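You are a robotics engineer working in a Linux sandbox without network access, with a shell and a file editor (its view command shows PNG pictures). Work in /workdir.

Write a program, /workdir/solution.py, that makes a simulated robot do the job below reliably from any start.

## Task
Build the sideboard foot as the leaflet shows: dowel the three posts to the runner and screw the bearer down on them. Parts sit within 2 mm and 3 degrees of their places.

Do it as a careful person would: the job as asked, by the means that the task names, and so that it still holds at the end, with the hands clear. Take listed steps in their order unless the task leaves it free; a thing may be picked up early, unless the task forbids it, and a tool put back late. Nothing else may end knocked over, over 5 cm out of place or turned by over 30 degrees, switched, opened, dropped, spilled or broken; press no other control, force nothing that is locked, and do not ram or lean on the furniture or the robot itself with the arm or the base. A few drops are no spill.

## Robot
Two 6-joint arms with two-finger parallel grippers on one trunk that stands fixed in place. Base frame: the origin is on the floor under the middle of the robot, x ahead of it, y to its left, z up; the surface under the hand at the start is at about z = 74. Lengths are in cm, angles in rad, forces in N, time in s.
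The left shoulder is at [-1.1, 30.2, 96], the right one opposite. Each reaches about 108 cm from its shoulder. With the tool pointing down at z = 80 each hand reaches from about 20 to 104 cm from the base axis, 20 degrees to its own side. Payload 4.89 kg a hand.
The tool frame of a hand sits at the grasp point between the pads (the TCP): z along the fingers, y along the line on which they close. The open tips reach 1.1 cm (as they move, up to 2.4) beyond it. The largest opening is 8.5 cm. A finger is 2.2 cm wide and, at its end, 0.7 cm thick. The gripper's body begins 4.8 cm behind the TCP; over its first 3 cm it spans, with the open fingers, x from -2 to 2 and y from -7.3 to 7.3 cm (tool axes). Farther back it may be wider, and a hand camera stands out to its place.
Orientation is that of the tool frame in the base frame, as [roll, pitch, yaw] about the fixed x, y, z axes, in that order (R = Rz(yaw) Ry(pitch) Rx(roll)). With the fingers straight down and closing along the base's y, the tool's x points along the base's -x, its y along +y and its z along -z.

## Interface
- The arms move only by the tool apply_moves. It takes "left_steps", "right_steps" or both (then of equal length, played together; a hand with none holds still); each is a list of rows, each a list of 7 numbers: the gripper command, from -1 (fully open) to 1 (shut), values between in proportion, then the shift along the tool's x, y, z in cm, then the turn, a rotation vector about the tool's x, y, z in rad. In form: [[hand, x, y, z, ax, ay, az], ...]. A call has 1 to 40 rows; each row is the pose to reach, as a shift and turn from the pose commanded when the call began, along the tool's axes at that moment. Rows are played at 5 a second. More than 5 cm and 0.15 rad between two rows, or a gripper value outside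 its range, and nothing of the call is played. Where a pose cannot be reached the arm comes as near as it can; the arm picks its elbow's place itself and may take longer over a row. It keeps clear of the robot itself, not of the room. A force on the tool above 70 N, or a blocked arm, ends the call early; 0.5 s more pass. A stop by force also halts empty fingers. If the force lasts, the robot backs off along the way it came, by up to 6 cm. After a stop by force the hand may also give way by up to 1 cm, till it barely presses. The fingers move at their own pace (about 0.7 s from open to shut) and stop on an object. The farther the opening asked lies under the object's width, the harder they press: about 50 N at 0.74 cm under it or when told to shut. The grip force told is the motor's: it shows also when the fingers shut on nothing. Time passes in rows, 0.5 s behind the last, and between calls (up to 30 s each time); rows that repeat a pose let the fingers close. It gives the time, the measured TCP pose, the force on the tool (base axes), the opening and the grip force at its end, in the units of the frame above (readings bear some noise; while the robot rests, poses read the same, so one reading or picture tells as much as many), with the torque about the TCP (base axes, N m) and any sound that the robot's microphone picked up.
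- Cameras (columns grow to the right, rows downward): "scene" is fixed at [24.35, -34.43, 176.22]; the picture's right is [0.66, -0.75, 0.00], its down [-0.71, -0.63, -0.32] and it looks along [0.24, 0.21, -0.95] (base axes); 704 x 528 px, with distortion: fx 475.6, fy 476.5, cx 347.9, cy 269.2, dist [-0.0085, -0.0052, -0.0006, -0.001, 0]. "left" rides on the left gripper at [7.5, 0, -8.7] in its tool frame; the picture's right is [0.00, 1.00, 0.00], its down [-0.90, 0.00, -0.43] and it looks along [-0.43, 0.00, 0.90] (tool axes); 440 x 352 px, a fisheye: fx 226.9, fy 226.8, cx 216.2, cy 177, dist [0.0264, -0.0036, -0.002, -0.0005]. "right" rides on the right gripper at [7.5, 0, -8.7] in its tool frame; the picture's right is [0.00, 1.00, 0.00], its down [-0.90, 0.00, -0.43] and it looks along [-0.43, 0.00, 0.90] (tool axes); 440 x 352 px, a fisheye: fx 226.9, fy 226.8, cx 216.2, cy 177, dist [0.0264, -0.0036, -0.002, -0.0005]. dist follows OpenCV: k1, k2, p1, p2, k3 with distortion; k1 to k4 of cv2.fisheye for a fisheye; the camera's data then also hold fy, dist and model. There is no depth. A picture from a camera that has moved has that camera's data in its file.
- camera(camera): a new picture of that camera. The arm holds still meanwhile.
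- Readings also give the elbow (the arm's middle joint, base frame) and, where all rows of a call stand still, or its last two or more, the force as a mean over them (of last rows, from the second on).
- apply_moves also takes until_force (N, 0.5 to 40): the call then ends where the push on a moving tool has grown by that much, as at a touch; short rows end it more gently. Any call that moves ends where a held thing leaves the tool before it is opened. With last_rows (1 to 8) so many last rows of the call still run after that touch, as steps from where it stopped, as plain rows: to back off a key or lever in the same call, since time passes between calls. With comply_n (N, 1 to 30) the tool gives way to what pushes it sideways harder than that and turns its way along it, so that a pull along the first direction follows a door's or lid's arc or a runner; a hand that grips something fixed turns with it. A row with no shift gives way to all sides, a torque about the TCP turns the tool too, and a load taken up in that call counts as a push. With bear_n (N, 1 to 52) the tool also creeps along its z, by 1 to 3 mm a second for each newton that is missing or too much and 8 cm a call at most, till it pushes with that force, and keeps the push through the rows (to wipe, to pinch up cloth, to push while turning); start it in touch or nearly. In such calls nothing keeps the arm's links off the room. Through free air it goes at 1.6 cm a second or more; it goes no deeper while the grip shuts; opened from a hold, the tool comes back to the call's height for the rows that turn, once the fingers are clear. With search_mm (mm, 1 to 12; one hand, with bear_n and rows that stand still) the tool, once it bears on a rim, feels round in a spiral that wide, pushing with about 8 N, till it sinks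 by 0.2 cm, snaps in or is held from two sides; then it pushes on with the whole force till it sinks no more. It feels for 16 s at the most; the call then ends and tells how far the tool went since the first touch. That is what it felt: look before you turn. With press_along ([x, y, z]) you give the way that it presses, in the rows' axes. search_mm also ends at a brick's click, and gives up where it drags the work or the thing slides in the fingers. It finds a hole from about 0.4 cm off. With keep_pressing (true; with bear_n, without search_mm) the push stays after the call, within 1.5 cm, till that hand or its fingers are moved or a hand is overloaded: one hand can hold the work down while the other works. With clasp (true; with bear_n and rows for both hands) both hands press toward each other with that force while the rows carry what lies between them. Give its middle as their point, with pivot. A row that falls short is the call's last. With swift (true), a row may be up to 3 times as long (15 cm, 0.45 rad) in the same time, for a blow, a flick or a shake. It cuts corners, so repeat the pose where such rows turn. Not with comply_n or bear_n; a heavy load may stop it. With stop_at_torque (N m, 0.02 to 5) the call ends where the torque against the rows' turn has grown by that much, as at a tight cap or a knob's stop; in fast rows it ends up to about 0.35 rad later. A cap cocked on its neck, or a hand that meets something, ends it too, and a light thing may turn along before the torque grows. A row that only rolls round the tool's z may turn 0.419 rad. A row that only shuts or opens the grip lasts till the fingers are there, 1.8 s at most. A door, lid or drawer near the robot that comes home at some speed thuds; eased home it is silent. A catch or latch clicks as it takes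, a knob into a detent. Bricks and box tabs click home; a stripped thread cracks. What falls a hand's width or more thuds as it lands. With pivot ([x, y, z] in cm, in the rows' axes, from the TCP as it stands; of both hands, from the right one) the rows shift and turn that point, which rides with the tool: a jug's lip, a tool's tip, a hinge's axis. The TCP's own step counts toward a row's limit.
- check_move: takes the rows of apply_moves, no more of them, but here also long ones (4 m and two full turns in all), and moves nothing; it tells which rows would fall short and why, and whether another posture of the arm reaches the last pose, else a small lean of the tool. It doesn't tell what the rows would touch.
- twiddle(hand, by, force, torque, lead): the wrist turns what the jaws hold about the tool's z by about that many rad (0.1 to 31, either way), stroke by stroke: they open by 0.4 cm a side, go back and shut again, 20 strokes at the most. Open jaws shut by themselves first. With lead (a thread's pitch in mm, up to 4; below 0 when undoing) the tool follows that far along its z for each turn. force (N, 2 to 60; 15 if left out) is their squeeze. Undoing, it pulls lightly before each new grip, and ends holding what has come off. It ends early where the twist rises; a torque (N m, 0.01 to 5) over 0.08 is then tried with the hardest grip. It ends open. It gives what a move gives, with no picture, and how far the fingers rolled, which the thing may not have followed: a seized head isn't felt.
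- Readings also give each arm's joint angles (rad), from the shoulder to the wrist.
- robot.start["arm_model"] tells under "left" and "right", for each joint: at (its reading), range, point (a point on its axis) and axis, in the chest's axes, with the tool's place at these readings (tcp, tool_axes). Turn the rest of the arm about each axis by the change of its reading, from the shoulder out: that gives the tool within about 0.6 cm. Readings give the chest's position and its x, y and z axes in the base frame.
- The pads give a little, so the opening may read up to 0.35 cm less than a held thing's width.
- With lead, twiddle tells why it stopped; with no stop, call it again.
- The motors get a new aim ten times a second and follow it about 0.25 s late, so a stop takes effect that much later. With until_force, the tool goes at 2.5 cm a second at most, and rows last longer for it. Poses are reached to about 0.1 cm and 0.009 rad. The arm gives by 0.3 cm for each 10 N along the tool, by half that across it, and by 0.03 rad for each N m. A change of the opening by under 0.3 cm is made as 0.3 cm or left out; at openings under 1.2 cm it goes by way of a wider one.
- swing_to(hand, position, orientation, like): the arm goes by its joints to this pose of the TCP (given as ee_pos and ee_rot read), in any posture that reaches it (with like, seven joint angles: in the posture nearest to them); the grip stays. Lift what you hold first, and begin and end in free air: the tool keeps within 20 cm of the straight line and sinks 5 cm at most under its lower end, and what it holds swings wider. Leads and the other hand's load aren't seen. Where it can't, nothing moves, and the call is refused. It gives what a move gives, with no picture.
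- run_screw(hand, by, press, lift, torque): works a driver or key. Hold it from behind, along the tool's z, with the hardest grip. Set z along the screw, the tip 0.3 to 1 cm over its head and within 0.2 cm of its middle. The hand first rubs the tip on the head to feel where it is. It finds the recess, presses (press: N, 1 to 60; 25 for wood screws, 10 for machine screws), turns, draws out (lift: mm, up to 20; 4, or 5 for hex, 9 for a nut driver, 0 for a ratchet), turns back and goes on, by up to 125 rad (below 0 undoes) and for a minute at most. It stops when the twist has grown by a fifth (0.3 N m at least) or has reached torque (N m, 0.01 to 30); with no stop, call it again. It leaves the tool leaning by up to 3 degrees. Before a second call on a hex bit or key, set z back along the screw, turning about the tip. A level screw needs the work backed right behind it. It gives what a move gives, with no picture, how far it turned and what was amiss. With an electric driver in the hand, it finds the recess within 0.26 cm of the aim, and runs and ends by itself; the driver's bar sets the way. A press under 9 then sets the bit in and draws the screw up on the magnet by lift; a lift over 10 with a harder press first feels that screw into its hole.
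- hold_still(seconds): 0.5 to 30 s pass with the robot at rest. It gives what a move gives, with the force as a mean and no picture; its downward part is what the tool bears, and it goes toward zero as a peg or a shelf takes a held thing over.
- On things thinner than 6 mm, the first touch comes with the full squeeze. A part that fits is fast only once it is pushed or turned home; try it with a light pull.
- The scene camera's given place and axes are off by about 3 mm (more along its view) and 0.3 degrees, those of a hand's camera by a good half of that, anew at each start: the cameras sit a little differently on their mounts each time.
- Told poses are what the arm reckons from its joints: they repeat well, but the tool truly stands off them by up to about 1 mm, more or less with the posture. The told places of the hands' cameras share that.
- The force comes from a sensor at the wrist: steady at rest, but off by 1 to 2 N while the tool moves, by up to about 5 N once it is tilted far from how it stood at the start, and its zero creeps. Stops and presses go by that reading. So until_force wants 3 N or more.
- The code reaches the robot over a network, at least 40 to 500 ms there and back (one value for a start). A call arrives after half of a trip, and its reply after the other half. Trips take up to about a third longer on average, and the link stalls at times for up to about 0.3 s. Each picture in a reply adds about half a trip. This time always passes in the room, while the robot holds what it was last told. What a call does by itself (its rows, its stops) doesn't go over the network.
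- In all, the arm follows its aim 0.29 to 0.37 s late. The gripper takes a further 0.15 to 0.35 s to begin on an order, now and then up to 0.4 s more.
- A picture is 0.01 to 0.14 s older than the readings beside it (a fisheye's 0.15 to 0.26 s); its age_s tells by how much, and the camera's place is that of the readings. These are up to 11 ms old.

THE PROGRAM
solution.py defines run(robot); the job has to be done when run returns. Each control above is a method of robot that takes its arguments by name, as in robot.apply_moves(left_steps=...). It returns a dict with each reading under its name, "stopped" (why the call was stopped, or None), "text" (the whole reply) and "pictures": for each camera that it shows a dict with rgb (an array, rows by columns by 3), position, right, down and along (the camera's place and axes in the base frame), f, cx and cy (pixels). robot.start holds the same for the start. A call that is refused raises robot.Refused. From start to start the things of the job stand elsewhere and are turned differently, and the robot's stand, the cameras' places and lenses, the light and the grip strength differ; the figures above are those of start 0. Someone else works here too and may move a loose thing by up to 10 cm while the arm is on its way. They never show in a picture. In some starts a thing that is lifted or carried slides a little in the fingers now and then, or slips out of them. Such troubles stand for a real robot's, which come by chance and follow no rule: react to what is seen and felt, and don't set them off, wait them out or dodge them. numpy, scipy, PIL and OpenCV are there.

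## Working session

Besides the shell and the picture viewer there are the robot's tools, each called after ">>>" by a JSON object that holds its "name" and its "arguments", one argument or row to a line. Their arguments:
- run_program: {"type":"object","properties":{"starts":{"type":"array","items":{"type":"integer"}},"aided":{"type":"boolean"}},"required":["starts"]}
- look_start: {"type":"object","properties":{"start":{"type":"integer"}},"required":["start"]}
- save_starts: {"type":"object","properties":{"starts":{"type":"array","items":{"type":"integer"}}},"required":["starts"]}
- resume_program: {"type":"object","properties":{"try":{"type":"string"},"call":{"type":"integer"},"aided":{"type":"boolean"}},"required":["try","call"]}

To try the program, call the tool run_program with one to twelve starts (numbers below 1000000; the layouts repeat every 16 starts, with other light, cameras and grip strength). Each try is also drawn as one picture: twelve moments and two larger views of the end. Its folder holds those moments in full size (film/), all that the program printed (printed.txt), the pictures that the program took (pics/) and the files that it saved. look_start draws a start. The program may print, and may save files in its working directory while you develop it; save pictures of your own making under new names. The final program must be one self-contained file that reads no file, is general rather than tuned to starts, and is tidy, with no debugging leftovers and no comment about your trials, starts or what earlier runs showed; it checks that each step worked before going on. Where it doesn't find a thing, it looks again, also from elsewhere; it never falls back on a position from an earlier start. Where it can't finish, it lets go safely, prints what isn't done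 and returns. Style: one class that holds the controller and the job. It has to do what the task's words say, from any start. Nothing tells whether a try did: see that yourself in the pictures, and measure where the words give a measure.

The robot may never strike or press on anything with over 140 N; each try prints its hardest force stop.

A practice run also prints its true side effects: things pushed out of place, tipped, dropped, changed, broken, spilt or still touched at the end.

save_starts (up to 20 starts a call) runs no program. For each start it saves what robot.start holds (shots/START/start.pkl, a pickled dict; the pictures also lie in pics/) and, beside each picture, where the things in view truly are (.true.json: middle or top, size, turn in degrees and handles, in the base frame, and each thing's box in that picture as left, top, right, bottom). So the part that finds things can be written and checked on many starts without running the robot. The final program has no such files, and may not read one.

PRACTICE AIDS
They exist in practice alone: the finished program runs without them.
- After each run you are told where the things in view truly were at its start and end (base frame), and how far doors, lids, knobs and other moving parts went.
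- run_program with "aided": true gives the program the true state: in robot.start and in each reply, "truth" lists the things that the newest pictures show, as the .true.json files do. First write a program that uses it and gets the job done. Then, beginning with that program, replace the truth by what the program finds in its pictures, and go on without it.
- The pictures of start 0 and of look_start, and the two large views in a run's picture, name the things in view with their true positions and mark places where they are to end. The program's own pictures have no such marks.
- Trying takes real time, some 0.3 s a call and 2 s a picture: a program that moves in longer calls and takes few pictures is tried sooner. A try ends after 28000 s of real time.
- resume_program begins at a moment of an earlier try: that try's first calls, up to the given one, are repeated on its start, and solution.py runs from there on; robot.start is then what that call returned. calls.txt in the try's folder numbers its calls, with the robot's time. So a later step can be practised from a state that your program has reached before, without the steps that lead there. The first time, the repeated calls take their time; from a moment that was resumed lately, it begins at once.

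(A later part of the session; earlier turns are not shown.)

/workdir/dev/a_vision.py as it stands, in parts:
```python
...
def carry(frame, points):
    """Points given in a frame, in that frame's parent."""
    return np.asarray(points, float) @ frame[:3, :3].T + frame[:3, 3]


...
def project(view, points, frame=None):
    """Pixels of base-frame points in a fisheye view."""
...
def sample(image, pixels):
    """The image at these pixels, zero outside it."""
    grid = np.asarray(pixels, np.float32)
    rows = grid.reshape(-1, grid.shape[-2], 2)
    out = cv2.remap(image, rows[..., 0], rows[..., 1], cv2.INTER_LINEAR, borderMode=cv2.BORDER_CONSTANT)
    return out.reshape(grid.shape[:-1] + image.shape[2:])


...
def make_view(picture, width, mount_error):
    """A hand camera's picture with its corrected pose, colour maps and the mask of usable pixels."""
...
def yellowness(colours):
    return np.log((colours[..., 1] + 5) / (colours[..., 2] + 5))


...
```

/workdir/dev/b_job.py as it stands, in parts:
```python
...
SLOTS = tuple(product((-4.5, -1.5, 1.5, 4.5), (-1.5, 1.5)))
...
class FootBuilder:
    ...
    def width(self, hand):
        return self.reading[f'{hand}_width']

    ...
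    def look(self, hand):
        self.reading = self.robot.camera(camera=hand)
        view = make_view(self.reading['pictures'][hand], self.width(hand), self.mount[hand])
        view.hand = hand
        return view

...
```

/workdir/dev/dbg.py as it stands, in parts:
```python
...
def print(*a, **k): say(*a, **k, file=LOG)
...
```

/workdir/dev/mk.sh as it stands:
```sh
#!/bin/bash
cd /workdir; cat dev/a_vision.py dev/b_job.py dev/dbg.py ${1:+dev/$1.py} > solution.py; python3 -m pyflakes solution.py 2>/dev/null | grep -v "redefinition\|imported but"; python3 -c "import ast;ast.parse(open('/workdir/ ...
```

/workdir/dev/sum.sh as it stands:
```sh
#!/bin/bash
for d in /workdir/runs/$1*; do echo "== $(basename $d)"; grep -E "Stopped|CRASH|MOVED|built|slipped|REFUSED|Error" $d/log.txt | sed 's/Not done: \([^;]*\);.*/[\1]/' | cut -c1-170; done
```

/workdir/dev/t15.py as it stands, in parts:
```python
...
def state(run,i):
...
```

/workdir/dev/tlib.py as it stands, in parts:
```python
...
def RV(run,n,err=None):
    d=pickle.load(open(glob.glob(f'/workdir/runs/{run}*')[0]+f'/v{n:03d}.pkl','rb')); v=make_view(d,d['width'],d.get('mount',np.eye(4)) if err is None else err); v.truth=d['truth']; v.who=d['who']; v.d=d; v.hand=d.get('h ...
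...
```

```bash
cd /workdir && sed -n 400,760p dev/b_job.py
```

```text
                 self.view_from('right', viewpoint(-5, 0))]
        self.stand.put(self.fit_thing(self.stand, views).frame)
        order = sorted(SLOTS, key=partial(slot_yellowness, views, self.stand.frame))
        self.screw_slots, self.dowel_slots = sorted(order[:3]), sorted(order[3:])

    def find_parts(self):
        overview = self.survey()
        self.park('right')
        self.calibrate_camera('left')
        self.sort_posts(overview)
        self.park('left')
        self.calibrate_camera('right')
        self.sort_slots()

    # ------------------------------------------------------------------------------------ dowels

    def take_dowel(self):
        slot = self.dowel_slots.pop(0)
        self.opening['right'] = 2.4

        def grasp():
            return self.grasp('right', self.stand.spot(*slot, 80.6), QUARTERS, self.stand)

        for _ in range(3):
            self.watch(self.stand, 'right', lambda: raised(grasp(), 6) @ pose((-2, 0, 0)), 0.55)
            if self.close_on('right', grasp(), DOWEL.size[0]):
                place = upright(*self.stand.spot(*slot, 77.8)[:3, 3], heading(self.tool('right')))
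                in_hand = inverse(self.tool('right')) @ place
                in_hand[1, 3] = 0
                self.hold('right', Thing(DOWEL, place), in_hand)
                self.lift('right', 2, stride=0.5)
                return self.lift('right', 2)
        raise Trouble('no dowel comes out of the stand')

    def insert_dowel(self, x):
        def goal():
            tool = self.grasp('right', self.runner.spot(x, 0, RUNNER_TOP + 4.6), np.arange(0, 6, np.pi / 6), self.runner)
            return tool @ pose((-self.held['right'].in_hand[0, 3], 0, 0))

        for _ in range(3):
            self.watch(self.runner, 'right', lambda: at_height(goal(), 85) @ pose((-2, 0, 0)))
            self.travel('right', goal(), rest=1)
            self.settle('right', goal(), 4.3)
            self.lower('right', RUNNER_TOP + 2.8, 15, 0.15)
            if self.height('right') < RUNNER_TOP + 3.9:
                self.let_go('right', 2.4)
                self.runner.holes.remove(x)
                return self.rise('right', 82.5)
        raise Trouble('the dowel does not go into its hole')

    def set_dowel(self, x):
        self.park('left')
        self.take_dowel()
        self.insert_dowel(x)
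        if not any(self.press('right', DOWEL_TOP, force) for force in (48, 60)):
            raise Trouble('the dowel does not go home')

    # ------------------------------------------------------------------------------------ posts

    def take_post(self, post):
        self.opening['left'] = post.part.size[0] + 2.0

        def grasp():
            return self.grasp('left', raised(post.frame, 0.7), QUARTERS[1::2], post)

        for _ in range(3):
            self.watch(post, 'left', lambda: raised(grasp(), 8))
            if self.close_on('left', grasp(), post.part.size[0]):
                self.hold('left', post, inverse(grasp()) @ post.frame)
                return self.lift('left', 3, stride=1.5, rest=2)
        raise Trouble(f'the {post.part.name} cannot be gripped')

    def insert_post(self, post, x):
        def goal():
            seats = [self.runner.spot(x, 0, DOWEL_TOP + 3.3) @ pose(turn=(0, 0, turn)) for turn in (0, np.pi)]
            return min((seat @ inverse(post.in_hand) for seat in seats), key=lambda tool: abs(heading(tool)))

        for _ in range(3):
            self.watch(self.runner, 'left', lambda: self.over_runner(x, 87) @ pose((-4, 0, 0)))
            self.measure_load('left', POST_PLAY)
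            self.move('left', raised(goal(), 1), goal(), stride=2, rest=1)
            self.settle('left', goal(), 4.0)
            self.lower('left', goal()[2, 3] - 1.9, 22, 0.15)
            self.measure_load('left', POST_PLAY)
            if (self.tool('left') @ post.in_hand)[2, 3] < DOWEL_TOP + 2.7:
                self.let_go('left', post.part.size[0] + 2.0)
                post.frame = self.runner.spot(x, 0, POST_TOP - 3)
                self.runner.riders.append(post)
                return self.rise('left', 87.0)
            self.lift('left', 3, rest=2)
        raise Trouble(f'the {post.part.name} does not go onto its dowels')

    def set_post(self, part, x):
        self.park('right')
        post = max((post for post in self.posts if post.part is part and post not in self.runner.riders),
                   key=lambda post: -np.linalg.norm(post.frame[:2, 3] - self.runner.spot(x, 0, 0)[:2, 3]))
        self.take_post(post)
        self.insert_post(post, x)
        if not any(self.press('left', POST_TOP, force) for force in (64 if part is WIDE else 48, 66)):
            raise Trouble(f'the {part.name} does not go home')

    # ------------------------------------------------------------------------------------ bearer

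    def take_bearer(self):
        bearer = self.bearer
        self.opening['left'] = 7.5
        for _ in range(4):
            self.watch(bearer, 'left', partial(self.overlook, bearer), 0.6)
            yaws = [wrap(yaw_of(bearer.frame) + turn) for turn in (0, np.pi)]
            grasp = pointing_down(carry(bearer.frame, (0, 0, 1.5)), max(yaw for yaw in yaws if yaw < 2.4))
            if self.close_on('left', grasp, BEARER.size[1]):
                if 0.0 in self.fit_thing(bearer, [self.look('left')], reaches=FINE).marks:
                    self.hold('left', bearer, inverse(grasp) @ bearer.frame)
                    return self.lift('left', 3, stride=1.5)
                self.jaws('left', 7.5)
        raise Trouble('the bearer cannot be gripped')

    def lay_bearer(self):
        bearer = self.bearer

        def goal():
            seats = [self.runner.spot(0, 0, BEARER_TOP - 0.9) @ pose(turn=(0, 0, turn)) for turn in (0, np.pi)]
            return max((seat @ inverse(bearer.in_hand) for seat in seats), key=heading)

        self.watch(self.runner, 'left', lambda: goal() @ pose((0, 8, -5)), 0.6, slack=(0.02, 0.02, 0, 0, 0, 0.001), reaches=FINE)
        self.move('left', raised(goal(), 5), raised(goal(), 3.5))
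        if not self.lower('left', goal()[2, 3] + 0.8, 5, 0.4):
            self.settle('left', raised(goal(), 0.8))
            self.lower('left', goal()[2, 3] - 0.5, 5, 0.12)
        self.let_go('left', 7.5)
        bearer.frame = self.runner.spot(0, 0, BEARER_TOP - 0.9)
        self.lift('left', 5)

    def set_bearer(self):
        self.watch(self.runner, 'left', partial(self.overlook, self.runner))
        holes = np.outer(BEARER.marks, (1, 0, 0))
        for allowed in (0.11, 0.13, 0.15, 0.17):
            self.take_bearer()
            self.lay_bearer()
            self.watch(self.bearer, 'left', partial(self.overlook, self.bearer), 0.6)
            if np.abs(carry(inverse(self.runner.frame) @ self.bearer.frame, holes) - holes)[:, :2].max() < allowed:
                return self.runner.riders.append(self.bearer)
        raise Trouble('the bearer does not lie true on the posts')

    # ------------------------------------------------------------------------------------ screws

    def take_driver(self):
        driver = self.driver
        self.opening['right'] = 7.0

        def viewpoint(turn=np.pi / 2):
            return pointing_down([*driver.frame[:2, 3], 101], wrap(yaw_of(self.block.frame) + turn))

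        for _ in range(3):
            views = [self.watch(self.block, 'right', viewpoint, 0.55), self.view_from('right', viewpoint(np.pi))]
            driver.put(self.fit_thing(driver, views, reaches=(8, 5, 3, 2)).frame)
            grasp = pointing_down([*driver.frame[:2, 3], DRIVER_TOP - 2.85], wrap(yaw_of(driver.frame) + np.pi))
            if self.close_on('right', grasp, 4.2):
                self.hold('right', driver, inverse(at_height(grasp, self.height('right'))) @ driver.frame)
                self.block.riders.remove(driver)
                self.panel_offset = driver.in_hand[2, 3] - panel_edge(self.look('right'), self.tool('right'))
                return self.lift('right', 8, stride=1)
        raise Trouble('the driver cannot be gripped')

    def follow_driver(self, view):
        """Corrects the driver's pose for its sliding in the fingers."""
        self.driver.in_hand[2, 3] = panel_edge(view, self.tool('right')) + self.panel_offset

    def bit_at(self, point, above=0.0, yaw=np.pi):
        """The tool pose that holds the driver upright with the tip of its bit this far over a point."""
        return raised(upright(*point, yaw), above) @ inverse(self.driver.in_hand @ BIT)

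    def bring_bit(self, goal):
        """Brings the bit down to a goal from just above it; False if it touches something on the way."""
        self.move('right', raised(goal, 2.0), raised(goal, 1.2), stride=2, rest=1)
        if self.lower('right', goal[2, 3], 4, 0.3):
            return False
        self.settle('right', goal, 21.0)
        return True

    def run_driver(self, **options):
        try:
            self.reading = self.robot.run_screw(hand='right', **options)
        except self.robot.Refused:
            self.reading = self.robot.hold_still(seconds=0.5)
        self.aim['right'] = self.tool('right')
        self.check_loads()

    def take_screw(self):
        """Draws a screw out of the stand on the magnet of the bit."""
        def over_head(above):
            return self.bit_at(self.stand.spot(*self.screw_slots[0], SCREW_HEAD)[:3, 3], above)

        if not self.held['right']:
            self.take_driver()
        for attempt, nudge in enumerate((*NUDGES, None)):
            view = self.watch(self.stand, 'right', lambda: over_head(7) @ pose((-5, 0, 0)), 0.6)
            self.follow_driver(view)
            if attempt and not holds_screw(view, self.stand.frame, self.screw_slots[0]):
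                return self.screw_slots.pop(0)
            if nudge is None:
                break
            self.move('right', over_head(6))
            if self.bring_bit(over_head(0.6) @ pose((nudge, 0, 0))):
                self.run_driver(by=6, press=5, lift=20)
            self.lift('right', 3, stride=0.5)
            self.lift('right', 3)
        raise Trouble('the screw does not come out of the stand')

    def drive_screw(self, x):
        def watch_hole():
            view = self.watch(self.runner, 'right', lambda: self.bit_at(self.bearer.spot(x, 0, BEARER_TOP)[:3, 3], SCREW_HANG + 5)
                              @ pose((-4, 0, 0)), 0.5)
            self.follow_driver(view)
            return self.hole_in(self.bearer, x, view) if x in self.bearer.holes else carry(self.bearer.frame, (x, 0, 0.8))

        for nudge in NUDGES:
            self.bring_bit(self.bit_at(watch_hole(), SCREW_HANG + 0.7) @ pose((nudge, 0, 0)))
            self.run_driver(by=125, press=35, lift=15)
            seated, tight = self.tool('right'), 'twist' in (self.reading['stopped'] or '')
            self.follow_driver(self.look('right'))
            home = tight and (seated @ self.driver.in_hand @ BIT)[2, 3] < BEARER_TOP + 0.3
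            self.rise('right', self.bit_at((0, 0, BEARER_TOP), SCREW_HANG + 2)[2, 3])
            if home:
                self.bearer.holes.remove(x)
                return self.note_lean(carry(inverse(seated), watch_hole()))
        raise Trouble('the screw does not go home')

    def note_lean(self, tip):
        """Corrects the driver's pose from where its tip has turned out to be in the tool frame."""
        before = (self.driver.in_hand @ BIT)[:3, 3]
        self.driver.in_hand = pose(turn=np.cross(before, tip) / before.dot(before)) @ self.driver.in_hand

    def set_screw(self, x):
        self.park('left')
        self.take_screw()
        self.drive_screw(x)
        askew, _, reach = (self.driver.in_hand @ BIT)[:3, 3]
        if abs(askew) > 0.15 or reach > 19.8:
            self.return_driver()

    def side_view(self, turn=0.0):
        return self.over_runner(0, 86, turn) @ pose((6.5, 0, 0)) @ pose(turn=(0, -0.6, 0))

    def side_grip(self, pitch, back):
        z = RUNNER_TOP + 0.35 + 1.1 * np.cos(pitch)
        depth = ((POST_TOP - z) * np.cos(pitch) - 2.25) / np.sin(pitch) - 2.5
        return (self.over_runner(0, z) @ pose((-depth, 0, 0)) @ pose(turn=(0, pitch - np.pi / 2, 0))
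                @ pose((0, 0, -2.5 - back)))

    def set_middle_screw(self):
        """The narrow post can spin on its one dowel, so the left hand holds it square meanwhile."""
        self.take_screw()
        self.travel('right', pointing_down([*self.stand.frame[:2, 3], 114]), rest=0)
        self.opening['left'] = 6.5
        self.watch(self.runner, 'left', lambda: self.over_runner(0, 96) @ pose((-2, 0, 0)), 0.5)
        pitch = np.radians(38)
        self.move('left', self.over_runner(0, 96) @ pose((6.5, 0, 0)), self.side_view(), self.side_grip(pitch, 5), rest=2)
        if self.move('left', self.side_grip(pitch, 0), stride=0.5, until_force=6):
            raise Trouble('the fingers do not get round the narrow post')
        self.settle('left', self.side_grip(pitch, 0), 1.0)
        if abs(self.jaws('left', 0) - NARROW.size[0]) > 0.3:
            raise Trouble('the narrow post is not held square')
        self.drive_screw(0.0)
        self.jaws('left', 6.5)
        self.move('left', self.side_grip(pitch, 5), stride=1)
        self.move('left', self.side_view())

    def return_driver(self):
        """Stands the driver in its hole in the block again, turned as it was."""
        def over_hole(above, hole=None):
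            hole = self.block.spot(-DRIVER_SEAT, 0, BLOCK_TOP)[:3, 3] if hole is None else hole
            return self.bit_at(hole, above, yaw_of(self.block.frame))

        for nudge in NUDGES:
            view = self.watch(self.block, 'right', lambda: over_hole(8) @ pose((-3, 0, 0)), 0.6)
            self.follow_driver(view)
            hole = self.hole_in(self.block, -DRIVER_SEAT, view)
            if self.bring_bit(over_hole(0.5, hole) @ pose((nudge, 0, 0))):
                self.lower('right', over_hole(-7)[2, 3], 7, 0.3)
            if self.height('right') < over_hole(-5.5)[2, 3]:
                self.let_go('right', 7.0).frame = self.block.spot(-DRIVER_SEAT, 0, DRIVER_TOP - DRIVER.size[2] / 2)
                self.block.riders.append(self.driver)
                return self.lift('right', 7, stride=1.5)
            self.rise('right', over_hole(3)[2, 3])
        raise Trouble('the driver does not go into its block')

    def check_foot(self):
        self.park('right')
        views = []
        for turn in (0.5, -0.5, 0.0):
            self.move('left', self.side_view(turn), rest=2)
            views.append(self.look('left'))
        self.move('left', self.over_runner(0, 96) @ pose((6.5, 0, 0)))
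        self.runner.put(self.fit_thing(self.runner, views, reaches=FINE).frame)
        for post in self.posts:
            seen = self.fit_thing(post, views, slack=(0.3, 0.3, 0, 0, 0, 0.3), reaches=FINE)
            if seen.quality < 0.6 or abs(wrap(yaw_of(seen.frame) - yaw_of(self.runner.frame), np.pi)) > 0.05:
                raise Trouble(f'the {post.part.name} does not stand square')

    # ------------------------------------------------------------------------------------ the whole

    def steps(self):
        steps = [('find the parts', self.find_parts)]
        for name, part, x, holes in STATIONS:
            steps += [(f'set a dowel for the {name} post', partial(self.set_dowel, hole)) for hole in holes]
            steps += [(f'set the {name} post', partial(self.set_post, part, x))]
        return steps + [('lay the bearer on the posts', self.set_bearer),
                        ('drive the right screw', partial(self.set_screw, 12.5)),
                        ('drive the left screw', partial(self.set_screw, -12.5)),
                        ('drive the middle screw', self.set_middle_screw),
                        ('put the driver back', self.return_driver), ('check the foot', self.check_foot)]

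    def persist(self, step):
        """Does a step, and does it anew when something has slipped out of a hand on the way."""
        fallen = None
        for _ in range(4):
            try:
                if fallen:
                    self.recover(fallen)
                return step()
            except Slipped as slip:
                hand = slip.args[0]
                fallen = self.let_go(hand, OPEN)
                fallen.frame = self.tool(hand) @ fallen.in_hand
                print(f'The {fallen.part.name} has slipped out of the {hand} hand.')
        raise Trouble(f'the {fallen.part.name} keeps slipping out')

    def recover(self, thing):
        if thing is not self.bearer:
            raise Trouble('dropped')
        thing.frame = thing.spot(0, 0, BENCH + 0.9)
        self.find_again(thing, 'left')

    def build(self):
        steps = self.steps()
        try:
            while steps:
                self.persist(steps[0][1])
                steps.pop(0)
            for hand in HANDS:
                self.park(hand)
            print('The foot is built.')
        except (Trouble, self.robot.Refused) as trouble:
            print(f'Stopped: {trouble}. Not done: ' + '; '.join(name for name, _ in steps) + '.')


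def run(robot):
    FootBuilder(robot).build()
```

```bash
cd /workdir && cat dev/dbg.py dev/tlib.py dev/t15.py dev/show.py
```

```text
import pickle, json, time, inspect, traceback
np.set_printoptions(precision=2, suppress=True, linewidth=200)
LOG = open('log.txt', 'a', buffering=1); say = print
def print(*a, **k): say(*a, **k, file=LOG)
SKIP = ('play', 'move', 'run', 'call', '<listcomp>', '<module>', 'look', 'main', '_run_code', '_run_module_code', 'run_path', '_run_module_as_main', '<genexpr>', '<lambda>', 'build', 'step', 'view_from', 'wrapped', 'lift')
def who(n=9): return '<'.join(fr.function for fr in inspect.stack(0)[2:n] if fr.function not in SKIP)
class Spy:
    def __init__(s, robot): s.r = robot; s.n = 0; s.start = robot.start; s.Refused = robot.Refused; s.known = {}; s.last = robot.start; s.seen = []; s.b = None
    def __getattr__(s, name):
        f = getattr(s.r, name)
        def call(**kw):
            try: res = f(**kw)
            except s.Refused as e: print('REFUSED', name, e); raise
            s.n += 1; w = who()
            if name == 'camera':
                h = kw['camera']; s.last = res if 'left_ee_pos' in res else s.last
                d = dict(res['pictures'][h]); d['who'] = w; d['truth'] = res.get('truth'); d['width'] = s.last[h + '_width'] if h != 'scene' else 0
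                d['hand'] = h; d['mount'] = s.b.mount.get(h); s.b.reading = s.last; d['tools'] = {k: s.b.tool(k) for k in HANDS}; d['held'] = {k: v and (v.part.name, v.in_hand) for k, v in s.b.held.items()}
                pickle.dump(d, open(f'v{s.n:03d}.pkl', 'wb')); s.seen = res.get('truth') or []
                extra = ''
                load = s.b.held.get(h)
                if load and s.seen:
                    T = s.b.tool(h); key = {'driver': 'electric cross screwdriver'}.get(load.part.name, load.part.name)
                    c = [t for t in s.seen if t['name'].endswith(key)]
                    if c:
                        t = min(c, key=lambda t: np.linalg.norm(np.array(t['centre']) - T[:3, 3]))
                        extra = f"INHAND {load.part.name} {carry(inverse(T), t['centre'])} tilt {t.get('tilt')} model {load.in_hand[:3, 3]}"
                        sh = [q for q in s.seen if q['name'].endswith('shaft')]
                        if load.part is DRIVER and sh:
                            p, q = carry(inverse(T), t['centre']), carry(inverse(T), sh[0]['centre'])
                            extra = f"TIP true {q + (q - p) * 0.466} model {(load.in_hand @ BIT)[:3, 3]}"
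                print(f'#{s.n} pic {h[0]} {w}', extra)
                for t in s.seen:
                    if t['name'] in ('foot runner', 'foot bearer', 'screw stand', 'tool block', 'narrow post'):
                        o = s.known.get(t['name']); s.known[t['name']] = t
                        if o and np.linalg.norm(np.subtract(o['centre'], t['centre'])[:2]) > 0.8 and abs(o['centre'][2] - t['centre'][2]) < 0.3 and t['centre'][2] < 78 and not load:
                            print('MOVED', t['name'], o['centre'], o.get('yaw'), '->', t['centre'], t.get('yaw'))
            elif 'left_ee_pos' in res:
                s.last = res
                hs = [h for h in HANDS if h + '_steps' in kw or kw.get('hand') == h] or HANDS
                for h in hs:
                    print(f"#{s.n} t{res['t']:.0f} {h[0]} {w[:44]}", np.array(res[h + '_ee_pos']), *(['rot', np.array(res[h + '_ee_rot']) * 57.3] if name == 'run_screw' else []), 'F', np.array(res[h + '_ft_force']), 'w', res[h + '_width'], 'g', round(res[h + '_grip_force']), re.sub(r'stopped in row \d+ \(\w+ hand\): the force on the tool changed by as much.*', 'TOUCH', res['stopped'] or '')[:200])
                for l in res['text'].split('\n'):
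                    if not l.startswith(('t:', 'left_', 'right_', 'chest', 'stopped', 'stops so far', 'truth', 'left joints allow', 'right joints allow', 'turned: 0.0')) and l.strip(): print('      |', l[:400])
            return res
        return call
    def show(s, *names):
        for t in s.seen:
            if any(n in t['name'] for n in names): print('      T', t['name'], t['centre'], t.get('yaw'), t.get('tilt'), t.get('foot_top_z'))
import re
SPY = None
_fit, _cal, _grey = fit, calibrate, slot_yellowness
def fit(views, thing, *a, **k):
    s = _fit(views, thing, *a, **k); w = who(7); part, start = thing.part, thing.frame
    if not any(x in w for x in ('search', 'fit_block', 'sort_posts')):
        c = [t for t in SPY.seen if part.name in t['name'] and 'shaft' not in t['name']]
        t = c and min(c, key=lambda t: np.linalg.norm(np.array(t['centre']) - s.frame[:3, 3]))
        d = inverse(start) @ s.frame
        print(f'   fit {part.name} q{s.quality:.2f} n{s.sought.astype(int)} m{len(s.marks)} d', d[:3, 3], np.degrees(turn_of(d)).round(1), 'err', t and (s.frame[:3, 3] - t['centre']), w[:30])
    return s
def calibrate(views, start):
    r = _cal(views, start); print('   cal', len(r[2]), round(r[2].std(), 3)); return r
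def slot_yellowness(*a):
    g = _grey(*a); print('   grey', a[2], round(g, 2)); return g
def save(b, tag):
    def enc(v):
        if isinstance(v, Thing): return ('T', id(v))
        if isinstance(v, list): return [enc(x) for x in v]
        if isinstance(v, dict): return {k: enc(x) for k, x in v.items()}
        return v
    alls = {id(t): t for t in b.things + [h for h in b.held.values() if h]}
    d = {k: enc(v) for k, v in vars(b).items() if k not in ('robot', 'steps')}
    d['all'] = {i: {k: (v.name if k == 'part' else enc(v)) for k, v in vars(t).items()} for i, t in alls.items()}
    pickle.dump(d, open(f'state_{tag}.pkl', 'wb')); print('STATE', tag, 'call', b.robot.n)
def load(b, path, n=0):
    d = pickle.load(open(path, 'rb')); alls = d.pop('all'); parts = {v.name: v for k, v in globals().items() if isinstance(v, Part)}
    objs = {i: Thing(None, None) for i in alls}
    def dec(v):
        if isinstance(v, tuple) and len(v) == 2 and isinstance(v[0], str) and v[0] == 'T': return objs[v[1]]
        if isinstance(v, list): return [dec(x) for x in v]
        if isinstance(v, dict): return {k: dec(x) for k, x in v.items()}
        return v
    for i, t in alls.items(): vars(objs[i]).update({k: parts[v] if k == 'part' else dec(v) for k, v in t.items()})
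    vars(b).update({k: dec(v) for k, v in d.items()}); b.reading = {**b.reading, **b.robot.start}; b.robot.last = b.reading; b.robot.n = n
def begin(robot, path=None, n=0, first=0):
    global SPY
    SPY = Spy(robot); b = SPY.b = FootBuilder(SPY)
    if path: load(b, path, n)
    steps = b.steps()
    def wrap_step(i, name, f):
        def step():
            save(b, i); print('STEP', i, name); return f()
        return name, step
    b.steps = lambda: [wrap_step(i, *s) for i, s in enumerate(steps)][first:]
    return b
def finish(b):
    try: b.build()
    except Exception: print('CRASH', traceback.format_exc())
    for h in HANDS: b.robot.camera(camera=h)
    b.robot.camera(camera='scene')
def run(robot): finish(begin(robot))
import sys,pickle,json,glob,time,os
exec(open('/workdir/dev/a_vision.py').read()); exec(open('/workdir/dev/b_job.py').read())
np.set_printoptions(precision=3,suppress=True,linewidth=170)
def V(f,w=8.5,err=np.eye(4)): return make_view(pickle.load(open(f,'rb')),w,err)
def draw(view,items,sc=2):
    im=np.clip(view.rgb,0,255).astype(np.uint8)[...,::-1].copy(); im[view.usable==0]=im[view.usable==0]//2+np.array([60,0,60],np.uint8)
    im=cv2.resize(im,None,fx=sc,fy=sc,interpolation=cv2.INTER_CUBIC)
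    for part,frame in items:
        p,_,_=box_edges(part.size,carry(inverse(frame),view.frame[:3,3]))
        for q in (project(view,carry(frame,p))+.5)*sc-.5: cv2.circle(im,tuple(np.round(q).astype(int)),1,(0,255,0),-1)
    return im
def sheet(ims,cols,out='/workdir/pics/a.png'):
    ims=list(ims)
    while len(ims)%cols: ims.append(ims[0]*0)
    cv2.imwrite(out,np.vstack([np.hstack(ims[i:i+cols]) for i in range(0,len(ims),cols)]))
def RV(run,n,err=None):
    d=pickle.load(open(glob.glob(f'/workdir/runs/{run}*')[0]+f'/v{n:03d}.pkl','rb')); v=make_view(d,d['width'],d.get('mount',np.eye(4)) if err is None else err); v.truth=d['truth']; v.who=d['who']; v.d=d; v.hand=d.get('hand'); return v
def pics(run): return sorted(int(f[-7:-4]) for f in glob.glob(glob.glob(f'/workdir/runs/{run}*')[0]+'/v???.pkl'))
def true_frame(v,name):
    t=[t for t in v.truth if t['name']==name]
    return upright(*t[0]['centre'],np.radians(t[0]['yaw'])) if t else None
class Fake:
    start={f'{h}_{k}':v for h in HANDS for k,v in (('ee_pos',[0,0,0]),('ee_rot',[0,0,0]))}
exec(open('/workdir/dev/tlib.py').read())
def state(run,i):
    b=FootBuilder(Fake); d=pickle.load(open(f'/workdir/runs/{run}/state_{i}.pkl','rb')); alls=d.pop('all'); parts={v.name:v for v in globals().values() if isinstance(v,Part)}
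    objs={k:Thing(parts[t['part']],t['frame']) for k,t in alls.items()}
    def dec(v):
        if isinstance(v,tuple) and len(v)==2 and isinstance(v[0],str) and v[0]=='T': return objs[v[1]]
        if isinstance(v,list): return [dec(x) for x in v]
        if isinstance(v,dict): return {k:dec(x) for k,x in v.items()}
        return v
    for k,t in alls.items(): vars(objs[k]).update({n:dec(v) for n,v in t.items() if n!='part'})
    vars(b).update({k:dec(v) for k,v in d.items()}); return b
def at(b,v): b.tool=lambda h:v.d['tools'][h]
import sys,cv2,numpy as np,pickle,glob
run=glob.glob(f'/workdir/runs/{sys.argv[1]}*')[0]; cols=int(sys.argv[2]); sc=float(sys.argv[3]); crop=[int(c) for c in sys.argv[4].split(',')] if ',' in sys.argv[4] else None
ims=[]
for n in sys.argv[5 if crop else 4:]:
    im=pickle.load(open(f'{run}/v{int(n):03d}.pkl','rb'))['rgb'][...,::-1]
    if im.shape[0]!=352: im=cv2.resize(im,(440,352))
    if crop: im=im[crop[1]:crop[3],crop[0]:crop[2]]
    im=cv2.resize(im,None,fx=sc,fy=sc,interpolation=cv2.INTER_CUBIC); cv2.putText(im,n,(4,14),0,0.5,(0,255,255),1); ims.append(im)
while len(ims)%cols: ims.append(ims[0]*0)
cv2.imwrite('/workdir/pics/a.png',np.vstack([np.hstack(ims[i:i+cols]) for i in range(0,len(ims),cols)]))
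```

```bash
cd /workdir && python3 - <<'E'
p='dev/b_job.py'; s=open(p).read()
s=s.replace("""        self.reading = self.robot.camera(camera=hand)
        view = make_view(self.reading['pictures'][hand], self.width(hand), self.mount[hand])
""","""        view = make_view(self.robot.camera(camera=hand)['pictures'][hand], self.width(hand), self.mount[hand])
""")
open(p,'w').write(s)
E
dev/mk.sh; ls runs | tail -20; cat runs/024_start121/calls.txt | tail -5; grep STATE runs/024_start121/log.txt
```

```text
021_start112
021_start113
022_start112
022_start114
022_start115
022_start116
022_start118
022_start120
023_start113
023_start114
023_start120
024_start120
024_start121
024_start122
024_start123
024_start124
024_start125
025_start125
025_start126
025_start127
320 742.2 s apply_moves
321 744.3 s apply_moves
322 744.4 s camera
323 744.5 s camera
324 744.7 s camera
STATE 0 call 0
STATE 1 call 44
STATE 2 call 63
STATE 3 call 82
STATE 4 call 104
STATE 5 call 125
STATE 6 call 146
STATE 7 call 166
STATE 8 call 187
STATE 9 call 212
STATE 10 call 248
STATE 11 call 261
STATE 12 call 277
STATE 13 call 292
STATE 14 call 316
```

>>> {"name": "run_program", "arguments": {
  "starts": [125,126],
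  "aided": true
}}

```text
start 125: the program ran to its end; ended at 852 s after 300 calls; force stops 1, the hardest at 70 N; side effects: foot drivers power is still touched; picture: runs/026_start125/film.png
truly, at the start (base frame, cm): foot runner middle [54.6, -14.4, 75.3], turned -72.0 degrees; wide post middle [40.3, 16.0, 77.0], turned 179.0 degrees; narrow post middle [47.9, 14.4, 77.0], turned 131.0 degrees; wide post middle [70.2, 13.4, 77.0], turned 154.0 degrees; foot bearer middle [38.9, -9.7, 74.9], turned -80.0 degrees; wooden dowel middle [32.7, -36.3, 77.8], turned -94.0 degrees; wooden dowel middle [32.5, -39.3, 77.8], turned -94.0 degrees; wood screw middle [32.3, -42.3, 76.6], turned -94.0 degrees; wooden dowel middle [32.0, -45.2, 77.8], turned -94.0 degrees; wood screw middle [35.7, -36.5, 76.6], turned -94.0 degrees; wooden dowel middle [35.4, -39.4, 77.8], turned -94.0 degrees; wooden dowel middle [35.2, -42.4, 77.8], turned -94.0 degrees; wood screw middle [35.1, -45.4, 76.6], turned -94.0 degrees; electric cross screwdriver middle [55.7, -42.8, 89.9], turned -65.0 degrees; cross screwdriver middle [59.3, -50.4, 84.1], turned -65.0 degrees; way bar (green end pushed in: it drives in; red: o middle [55.3, -43.0, 84.8], slid to 0.5 (shut -0.5, open 0.5)
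truly, at the end (base frame, cm): foot runner middle [54.4, -14.6, 75.3], turned -72.0 degrees; wide post middle [50.6, -2.7, 79.6], turned -89.0 degrees; narrow post middle [54.4, -14.6, 79.6], turned -147.0 degrees; wide post middle [58.3, -26.4, 79.6], turned -75.0 degrees; foot bearer middle [54.4, -14.6, 83.5], turned -72.0 degrees; wood screw middle [32.4, -42.2, 76.6], turned -96.0 degrees; wood screw middle [42.2, -39.1, 74.3], turned -113.0 degrees; wood screw middle [35.0, -45.5, 76.6], turned -96.0 degrees; electric cross screwdriver middle [41.0, -36.6, 101.0], turned 180.0 degrees; way bar (green end pushed in: it drives in; red: o middle [41.0, -36.1, 96.0], slid to 0.5 (shut -0.5, open 0.5); electric cross screwdriver shaft middle [41.0, -36.6, 90.6], turned to -3480.8 degrees (shut 0.0, open 360.0); striped model door middle [48.7, 37.5, 79.5], turned -90.0 degrees; striped model door middle [52.2, 37.5, 79.5], turned -90.0 degrees; wide back panel middle [55.7, 37.5, 79.5], turned -90.0 degrees; cross screwdriver middle [59.3, -50.4, 84.1], turned -65.0 degrees; narrow back panel middle [59.2, 37.5, 79.5], turned -90.0 degrees
truly, parts that move: way bar (green end pushed in: it drives in; red: o slides from -5 (shut) to 5 (open) mm: 5 at the start, 5 to 5 on the way, 5 at the end; electric cross screwdriver shaft turns from 0 (shut) to 360 (open) degrees: -0 at the start, -3480.8 to -0 on the way, -3480.8 at the end

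start 126: the program ran to its end; ended at 110 s after 68 calls; force stops 0; side effects: none; picture: runs/026_start126/film.png
truly, at the start (base frame, cm): foot runner middle [44.9, -7.3, 75.3], turned -87.0 degrees; wide post middle [33.3, 26.1, 77.0], turned 147.0 degrees; narrow post middle [42.2, 17.1, 77.0], turned 136.0 degrees; wide post middle [57.2, 16.0, 77.0], turned 142.0 degrees; foot bearer middle [35.0, -11.4, 74.9], turned -93.0 degrees; wooden dowel middle [28.8, -34.3, 77.8], turned -67.0 degrees; wooden dowel middle [30.0, -37.1, 77.8], turned -67.0 degrees; wood screw middle [31.2, -39.8, 76.6], turned -67.0 degrees; wooden dowel middle [32.4, -42.6, 77.8], turned -67.0 degrees; wood screw middle [31.6, -33.1, 76.6], turned -67.0 degrees; wooden dowel middle [32.7, -35.9, 77.8], turned -67.0 degrees; wooden dowel middle [33.9, -38.6, 77.8], turned -67.0 degrees; wood screw middle [35.2, -41.4, 76.6], turned -67.0 degrees; cross screwdriver middle [55.8, -43.0, 84.1], turned -104.0 degrees; electric cross screwdriver middle [57.7, -34.9, 89.9], turned -104.0 degrees; way bar (green end pushed in: it drives in; red: o middle [57.3, -34.8, 84.8], slid to 0.5 (shut -0.5, open 0.5)
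truly, at the end (base frame, cm): foot runner middle [44.9, -7.3, 75.3], turned -87.0 degrees; wide post middle [33.3, 26.1, 77.0], turned 147.0 degrees; narrow post middle [42.2, 17.1, 77.0], turned 136.0 degrees; wide post middle [57.2, 16.0, 77.0], turned 142.0 degrees; foot bearer middle [35.0, -11.4, 74.9], turned -93.0 degrees; wooden dowel middle [28.8, -34.3, 77.8], turned -67.0 degrees; wooden dowel middle [30.0, -37.1, 77.8], turned -67.0 degrees; wood screw middle [31.2, -39.8, 76.6], turned -67.0 degrees; wooden dowel middle [32.4, -42.6, 77.8], turned -67.0 degrees; wood screw middle [31.6, -33.1, 76.6], turned -67.0 degrees; wooden dowel middle [32.7, -35.9, 77.8], turned -67.0 degrees; wooden dowel middle [33.9, -38.6, 77.8], turned -67.0 degrees; wood screw middle [35.2, -41.4, 76.6], turned -67.0 degrees; screw stand middle [31.9, -37.9, 75.9], turned -67.0 degrees; striped model door middle [43.7, 47.5, 79.5], turned -90.0 degrees; cross screwdriver middle [55.8, -43.0, 84.1], turned -104.0 degrees
truly, parts that move: way bar (green end pushed in: it drives in; red: o slides from -5 (shut) to 5 (open) mm: 5 at the start, 5 to 5 on the way, 5 at the end
```

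```bash
cd /workdir && dev/sum.sh 026; sed -n '/STEP 10/,$p' runs/026_start125/log.txt | cut -c1-260; tail -42 runs/026_start126/log.txt | cut -c1-200
```

```text
== 026_start125
Stopped: the screw does not come out of the stand. [drive the right screw]
== 026_start126
Stopped: no dowel comes out of the stand. [set a dowel for the left post]
STEP 10 drive the right screw
#241 t442 l travel<park<set_screw<persist [ 41.91  33.95 104.08] F [ 0.7 -0.2  0.1] w 7.52 g 0 
#242 t445 r travel<watch<take_driver<take_screw [ 55.87 -42.81 100.95] F [ 0.   0.  -0.4] w 7.04 g 0 
#243 pic r watch<take_driver<take_screw<set_screw 
   fit tool block q0.80 n[100 142] m0 d [-0.18  0.14  0.  ] [ 0.   0.  -0.1] err [] fit_thing<watch<take_driver<ta
#244 t449 r travel<take_driver<take_screw<set_screw [ 55.92 -42.63 100.97] F [-0.2 -0.2 -0.3] w 7.04 g 0 
#245 pic r take_driver<take_screw<set_screw<persist 
   fit driver q0.73 n[ 65 177] m0 d [-0.04 -0.19  0.  ] [ 0.   0.  -0.3] err [0.03 0.06 1.35] fit_thing<take_driver<take_scr
#246 t451 r travel<close_on<take_driver<take_screw<set_s [ 55.66 -42.58  99.05] F [-0.1 -0.3  0.2] w 7.04 g 0 
#247 t454 r lower<close_on<take_driver<take_screw<set_sc [ 55.75 -42.6   93.67] F [-0.3 -0.3 -0.5] w 7.04 g 0 
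#248 t455 r settle<close_on<take_driver<take_screw<set_s [ 55.74 -42.71  93.67] F [-0.2  0.  -0.5] w 7.04 g 0 
#249 t457 r jaws<close_on<take_driver<take_screw<set_scr [ 55.75 -42.71  93.68] F [ 0.3 -0.3 -0.2] w 4.2 g 51 
#250 pic r take_driver<take_screw<set_screw<persist INHAND driver [0.05 0.09 3.78] tilt 0 model [0.   0.   2.43]
#251 t459 r take_driver<take_screw<set_screw [ 55.68 -42.77 101.65] F [-0.5 -0.3 -3.7] w 4.2 g 50 
#252 t465 r travel<watch<take_screw<set_screw [ 40.87 -36.41 104.81] F [-0.2 -0.3 -3.8] w 4.2 g 50 
#253 pic r watch<take_screw<set_screw<persist TIP true [ 0.07 -0.06 19.26] model [ 0.    0.   19.05]
   fit stand q1.00 n[56 40] m0 d [-0.03  0.03  0.  ] [0. 0. 0.] err [] fit_thing<watch<take_screw<set
#254 t466 r take_screw<set_screw<persist [ 35.93 -36.4  103.97] F [-0.1  0.  -3.4] w 4.2 g 50 
#255 t468 r bring_bit<take_screw<set_screw<persist [ 35.77 -36.34  99.79] F [-0.3 -0.1 -3.6] w 4.2 g 50 
#256 t470 r lower<bring_bit<take_screw<set_screw [ 35.79 -36.37  98.57] F [-0.3  0.2 -3.6] w 4.2 g 50 
#257 t471 r settle<bring_bit<take_screw<set_screw [ 35.76 -36.46  98.57] F [-0.2  0.1 -3.4] w 4.2 g 50 
#258 t472 r settle<bring_bit<take_screw<set_screw [ 35.76 -36.46  98.57] F [ 0.1 -0.3 -3.6] w 4.2 g 49 
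#259 t473 r settle<bring_bit<take_screw<set_screw [ 35.82 -36.6   98.59] F [-0.3  0.  -3.8] w 4.2 g 50 
#260 t474 r settle<bring_bit<take_screw<set_screw [ 35.86 -36.48  98.59] F [ 0.   0.  -3.9] w 4.2 g 50 
#261 t516 r run_driver<take_screw<set_screw<persist<fini [ 35.6  -36.6   99.86] rot [179.81   0.23 114.54] F [-0.1  0.1 -3.9] w 4.2 g 50 
#262 t518 r take_screw<set_screw<persist [ 35.58 -36.58 102.83] F [-0.4  0.  -3.8] w 4.2 g 50 
#263 t520 r take_screw<set_screw<persist [ 35.58 -36.56 105.78] F [-0.4  0.3 -4.3] w 4.2 g 50 
#264 t523 r travel<watch<take_screw<set_screw [ 40.8  -36.42 104.91] F [-0.3 -0.1 -3.7] w 4.2 g 50 
#265 pic r watch<take_screw<set_screw<persist TIP true [-0.04 -0.05 19.26] model [ 0.    0.   19.19]
   fit stand q1.00 n[56 40] m0 d [-0.    0.04  0.  ] [ 0.   0.  -0.6] err [] fit_thing<watch<take_screw<set
#266 t525 r take_screw<set_screw<persist [ 35.97 -36.39 103.82] F [ 0.3 -0.1 -3.7] w 4.2 g 50 
#267 t526 r bring_bit<take_screw<set_screw<persist [ 35.64 -36.42  99.69] F [-0.4 -0.4 -3.4] w 4.2 g 50 
#268 t528 r lower<bring_bit<take_screw<set_screw [ 35.64 -36.41  98.45] F [-0.3  0.  -3.5] w 4.2 g 50 
#269 t622 r run_driver<take_screw<set_screw<persist<fini [ 35.73 -36.77  97.96] rot [179.98   0.   113.91] F [-0.6  0.  -3.9] w 4.2 g 50 the bit has found no recess
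#270 t624 r take_screw<set_screw<persist [ 35.72 -36.75 100.94] F [-0.5  0.  -4.3] w 4.2 g 50 
#271 t626 r take_screw<set_screw<persist [ 35.71 -36.75 103.95] F [-0.5 -0.2 -4. ] w 4.2 g 50 
#272 t629 r travel<watch<take_screw<set_screw [ 40.9  -36.47 104.86] F [-0.5 -0.1 -3.5] w 4.2 g 50 
#273 pic r watch<take_screw<set_screw<persist TIP true [ 0.06 -0.06 19.16] model [ 0.    0.   19.11]
   fit stand q1.00 n[56 40] m0 d [0.18 0.02 0.  ] [ 0.   0.  -0.6] err [] fit_thing<watch<take_screw<set
#274 t630 r take_screw<set_screw<persist [ 35.93 -36.68 103.89] F [-0.7  0.  -3.2] w 4.2 g 50 
#275 t632 r bring_bit<take_screw<set_screw<persist [ 36.14 -36.7   99.72] F [-0.5 -0.3 -3.4] w 4.2 g 50 
#276 t634 r lower<bring_bit<take_screw<set_screw [ 36.17 -36.67  98.52] F [-0.6  0.6 -3.5] w 4.2 g 50 
#277 t728 r run_driver<take_screw<set_screw<persist<fini [ 36.28 -36.46  98.04] rot [-179.98    0.23  113.91] F [ 0.  -0.2 -3.7] w 4.2 g 51 the bit has found no recess
#278 t730 r take_screw<set_screw<persist [ 36.26 -36.45 101.08] F [-0.1 -0.1 -4.2] w 4.2 g 50 
#279 t731 r take_screw<set_screw<persist [ 36.25 -36.47 104.05] F [-0.4 -0.1 -4. ] w 4.2 g 50 
#280 t735 r travel<watch<take_screw<set_screw [ 40.96 -36.66 104.93] F [ 0.   0.1 -3.7] w 4.2 g 50 
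#281 pic r watch<take_screw<set_screw<persist TIP true [ 0.17 -0.03 19.68] model [ 0.    0.   19.15]
   fit stand q1.00 n[56 40] m0 d [-0.16  0.19  0.  ] [ 0.   0.  -1.5] err [] fit_thing<watch<take_screw<set
#282 t736 r take_screw<set_screw<persist [ 36.34 -36.5  104.37] F [-0.2 -0.1 -4. ] w 4.2 g 50 
#283 t738 r bring_bit<take_screw<set_screw<persist [ 35.83 -36.56 100.22] F [ 1.2 -0.2 -4.7] w 4.2 g 50 
#284 t740 r lower<bring_bit<take_screw<set_screw [ 35.79 -36.51  99.54] F [ 0.   0.  -3.7] w 4.2 g 50 TOUCH
#285 t742 r take_screw<set_screw<persist [ 35.75 -36.5  102.54] F [-0.2 -0.3 -3.9] w 4.2 g 50 
#286 t743 r take_screw<set_screw<persist [ 35.72 -36.52 105.56] F [-0.3  0.  -4.2] w 4.2 g 50 
#287 t745 r travel<watch<take_screw<set_screw [ 41.18 -36.5  105.52] F [-0.1  0.2 -3.7] w 4.2 g 50 
#288 pic r watch<take_screw<set_screw<persist TIP true [ 0.08 -0.09 20.07] model [ 0.    0.   19.65]
   fit stand q1.00 n[56 40] m0 d [-0.02 -0.16  0.  ] [0.  0.  1.2] err [] fit_thing<watch<take_screw<set
#289 t746 r take_screw<set_screw<persist [ 35.92 -36.47 104.83] F [-0.1  0.  -4. ] w 4.2 g 49 
#290 t748 r bring_bit<take_screw<set_screw<persist [ 36.38 -36.46 100.67] F [-0.4 -0.1 -3.8] w 4.2 g 50 
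#291 t750 r lower<bring_bit<take_screw<set_screw [ 36.38 -36.48  99.42] F [-0.2  0.  -3.6] w 4.2 g 50 
#292 t751 r settle<bring_bit<take_screw<set_screw [ 36.47 -36.5   99.44] F [ 0.3  0.  -3.5] w 4.2 g 50 
#293 t845 r run_driver<take_screw<set_screw<persist<fini [ 36.71 -36.6   98.07] rot [-179.81    0.    113.68] F [-0.4  0.  -3.8] w 4.2 g 50 the bit has found no recess
#294 t847 r take_screw<set_screw<persist [ 36.67 -36.61 101.07] F [-0.3 -0.1 -3.7] w 4.2 g 50 
#295 t848 r take_screw<set_screw<persist [ 36.68 -36.62 104.07] F [-0.6  0.  -3.9] w 4.2 g 50 
#296 t852 r travel<watch<take_screw<set_screw [ 41.07 -36.51 105.8 ] F [-0.6 -0.1 -3.7] w 4.2 g 50 
#297 pic r watch<take_screw<set_screw<persist TIP true [ 0.01 -0.1  20.05] model [ 0.    0.   20.03]
   fit stand q1.00 n[56 40] m0 d [0.01 0.01 0.  ] [ 0.   0.  -0.2] err [] fit_thing<watch<take_screw<set
Stopped: the screw does not come out of the stand. Not done: drive the right screw; drive the left screw; drive the middle screw; put the driver back; check the foot.
#298 pic l finish 
#299 pic r finish TIP true [ 0.01 -0.1  20.05] model [ 0.    0.   20.01]
#300 pic s finish 
   fit stand q0.99 n[224 172] m0 d [ 0.01 -0.01  0.  ] [ 0.   0.  -0.1] err [ 0.05 -0.01  0.05] fit_thing<sort_slots<find_part
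   grey (-4.5, -1.5) 0.29
   grey (-4.5, 1.5) 0.03
   grey (-1.5, -1.5) 0.27
   grey (-1.5, 1.5) 0.28
   grey (1.5, -1.5) 0.01
   grey (1.5, 1.5) 0.29
   grey (4.5, -1.5) 0.27
   grey (4.5, 1.5) 0.08
STATE 1 call 44
STEP 1 set a dowel for the left post
#45 t81 r travel<watch<take_dowel<set_dowel [ 30.57 -33.55  86.65] F [1.2 0.6 0.9] w 2.45 g 0 
#46 pic r watch<take_dowel<set_dowel<persist 
   fit stand q1.00 n[79 66] m0 d [ 0.   -0.01  0.  ] [0.  0.  0.1] err [ 0.04 -0.02  0.05] fit_thing<watch<take_dowel<set
#47 t82 r travel<close_on<take_dowel<set_dowel [ 28.74 -34.42  86.16] F [0.6 0.3 1. ] w 2.45 g 0 
#48 t84 r lower<close_on<take_dowel<set_dowel [ 28.76 -34.42  83.44] F [ 0.2  0.  -0.1] w 2.45 g 0 
      | right hand out of reach, approached as far as the arm can: row 6 (row 6: the arm would meet the robot's body; short by 0.3 cm and 0.0 rad)
#49 t86 r jaws<close_on<take_dowel<set_dowel<persist [ 28.76 -34.42  83.44] F [0.3 0.3 0. ] w 0.0 g 38 
#50 t88 r jaws<close_on<take_dowel<set_dowel<persist [ 28.76 -34.42  83.44] F [0.2 0.  0. ] w 2.4 g 0 
#51 t90 r close_on<take_dowel<set_dowel<persist [ 28.7  -34.43  87.64] F [ 0.3  0.9 -0.2] w 2.4 g 0 
#52 t91 r travel<watch<take_dowel<set_dowel [ 30.56 -33.53  86.66] F [ 0.5 -0.2  0.3] w 2.4 g 0 
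#53 pic r watch<take_dowel<set_dowel<persist 
   fit stand q0.99 n[79 66] m0 d [ 0.   -0.01  0.  ] [ 0.  0. -0.] err [ 0.03 -0.02  0.05] fit_thing<watch<take_dowel<set
#54 t93 r travel<close_on<take_dowel<set_dowel [ 28.67 -34.38  86.1 ] F [0.7 0.6 0.5] w 2.4 g 0 
#55 t95 r lower<close_on<take_dowel<set_dowel [ 28.75 -34.38  83.45] F [0.5 0.  0.7] w 2.4 g 0 
      | right hand out of reach, approached as far as the arm can: row 6 (row 6: the arm would meet the robot's body; short by 0.4 cm and 0.0 rad)
#56 t97 r jaws<close_on<take_dowel<set_dowel<persist [ 28.74 -34.38  83.46] F [0.7 0.  0.6] w 0.0 g 41 
#57 t98 r jaws<close_on<take_dowel<set_dowel<persist [ 28.74 -34.38  83.46] F [0.6 0.  0.5] w 2.4 g 0 
#58 t100 r close_on<take_dowel<set_dowel<persist [ 28.7  -34.37  87.6 ] F [0.5 0.  0.3] w 2.4 g 0 
#59 t102 r travel<watch<take_dowel<set_dowel [ 30.57 -33.57  86.67] F [-0.2 -0.2  0.6] w 2.4 g 0 
#60 pic r watch<take_dowel<set_dowel<persist 
   fit stand q0.99 n[79 66] m0 d [-0.    0.04  0.  ] [ 0.  0. -0.] err [ 0.07 -0.    0.05] fit_thing<watch<take_dowel<set
#61 t103 r travel<close_on<take_dowel<set_dowel [ 28.75 -34.34  86.14] F [1.1 0.4 0.7] w 2.4 g 0 
#62 t105 r lower<close_on<take_dowel<set_dowel [ 28.78 -34.38  83.49] F [-0.2 -0.3  1.1] w 2.4 g 0 
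      | right hand out of reach, approached as far as the arm can: row 6 (row 6: the arm would meet the robot's body; short by 0.4 cm and 0.0 rad)
#63 t107 r jaws<close_on<take_dowel<set_dowel<persist [ 28.78 -34.38  83.5 ] F [-0.2 -0.2  1.1] w 0.0 g 41 
#64 t109 r jaws<close_on<take_dowel<set_dowel<persist [ 28.78 -34.38  83.5 ] F [0.  0.1 1. ] w 2.4 g 0 
#65 t110 r close_on<take_dowel<set_dowel<persist [ 28.79 -34.37  87.59] F [ 0.   0.6 -0.2] w 2.4 g 0 
Stopped: no dowel comes out of the stand. Not done: set a dowel for the left post; set a dowel for the left post; set the left post; set a dowel for the middle post; set the middle post; set a dowel f
#66 pic l finish 
#67 pic r finish 
#68 pic s finish 
```

```bash
cd /workdir && python3 dev/show.py 026_start125 3 1.2 253 265 273 281 288 297; python3 - <<'E'
exec(open('/workdir/dev/t15.py').read())
b=state('026_start125',10)
print(b.screw_slots, b.stand.frame)
for n in (253,265,273,281,288,297):
    v=RV('026_start125',n); print(n,[ (t['centre'],t.get('tilt')) for t in v.truth if 'wood screw' in t['name']])
    for slot in SLOTS:
        spots = np.array(list(product(np.linspace(-1, 1, 21), np.linspace(-1, 1, 21), [2.5]))) + (*slot, 0)
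        yellow = yellowness(sample(v.rgb, project(v, carry(b.stand.frame, spots))))
        print('  ',slot, round(np.percentile(yellow, 6)/np.median(yellow),2),end='')
    print()
E
```

```text
[(-4.5, 1.5), (1.5, -1.5), (4.5, 1.5)] [[ -0.064   0.998   0.     33.966]
 [ -0.998  -0.064   0.    -40.854]
 [  0.      0.      1.     75.95 ]
 [  0.      0.      0.      1.   ]]
253 [([32.3, -42.3, 76.6], 1), ([35.7, -36.5, 76.6], 1), ([35.1, -45.4, 76.6], 1)]
   (-4.5, -1.5) 0.57   (-4.5, 1.5) 0.48   (-1.5, -1.5) 0.72   (-1.5, 1.5) 0.63   (1.5, -1.5) 0.52   (1.5, 1.5) 0.8   (4.5, -1.5) 0.89   (4.5, 1.5) 0.46
265 [([32.3, -42.3, 76.6], 0), ([40.8, -36.5, 83.7], 0), ([35.1, -45.5, 76.6], 1)]
   (-4.5, -1.5) 0.62   (-4.5, 1.5) 0.53   (-1.5, -1.5) 0.72   (-1.5, 1.5) 0.64   (1.5, -1.5) 0.49   (1.5, 1.5) 0.77   (4.5, -1.5) 0.88   (4.5, 1.5) 0.45
273 [([32.3, -42.4, 76.6], 0), ([40.8, -36.5, 83.6], 0), ([35.0, -45.7, 76.6], 0)]
   (-4.5, -1.5) 0.51   (-4.5, 1.5) 0.56   (-1.5, -1.5) 0.67   (-1.5, 1.5) 0.66   (1.5, -1.5) 0.51   (1.5, 1.5) 0.79   (4.5, -1.5) 0.85   (4.5, 1.5) 0.53
281 [([32.5, -42.2, 76.6], 2), ([40.8, -36.7, 83.3], 0), ([35.1, -45.6, 76.6], 0)]
   (-4.5, -1.5) 0.27   (-4.5, 1.5) 0.68   (-1.5, -1.5) 0.62   (-1.5, 1.5) 0.7   (1.5, -1.5) 0.5   (1.5, 1.5) 0.8   (4.5, -1.5) 0.88   (4.5, 1.5) 0.49
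288 [([32.3, -42.2, 76.6], 1), ([41.1, -36.6, 83.5], 0), ([35.0, -45.5, 76.6], 2)]
   (-4.5, -1.5) 0.6   (-4.5, 1.5) 0.61   (-1.5, -1.5) 0.71   (-1.5, 1.5) 0.67   (1.5, -1.5) 0.55   (1.5, 1.5) 0.78   (4.5, -1.5) 0.86   (4.5, 1.5) 0.44
297 [([32.4, -42.2, 76.6], 2), ([42.2, -39.1, 74.3], 87), ([35.0, -45.5, 76.6], 2)]
   (-4.5, -1.5) 0.56   (-4.5, 1.5) 0.63   (-1.5, -1.5) 0.71   (-1.5, 1.5) 0.66   (1.5, -1.5) 0.51   (1.5, 1.5) 0.78   (4.5, -1.5) 0.88   (4.5, 1.5) 0.49
```

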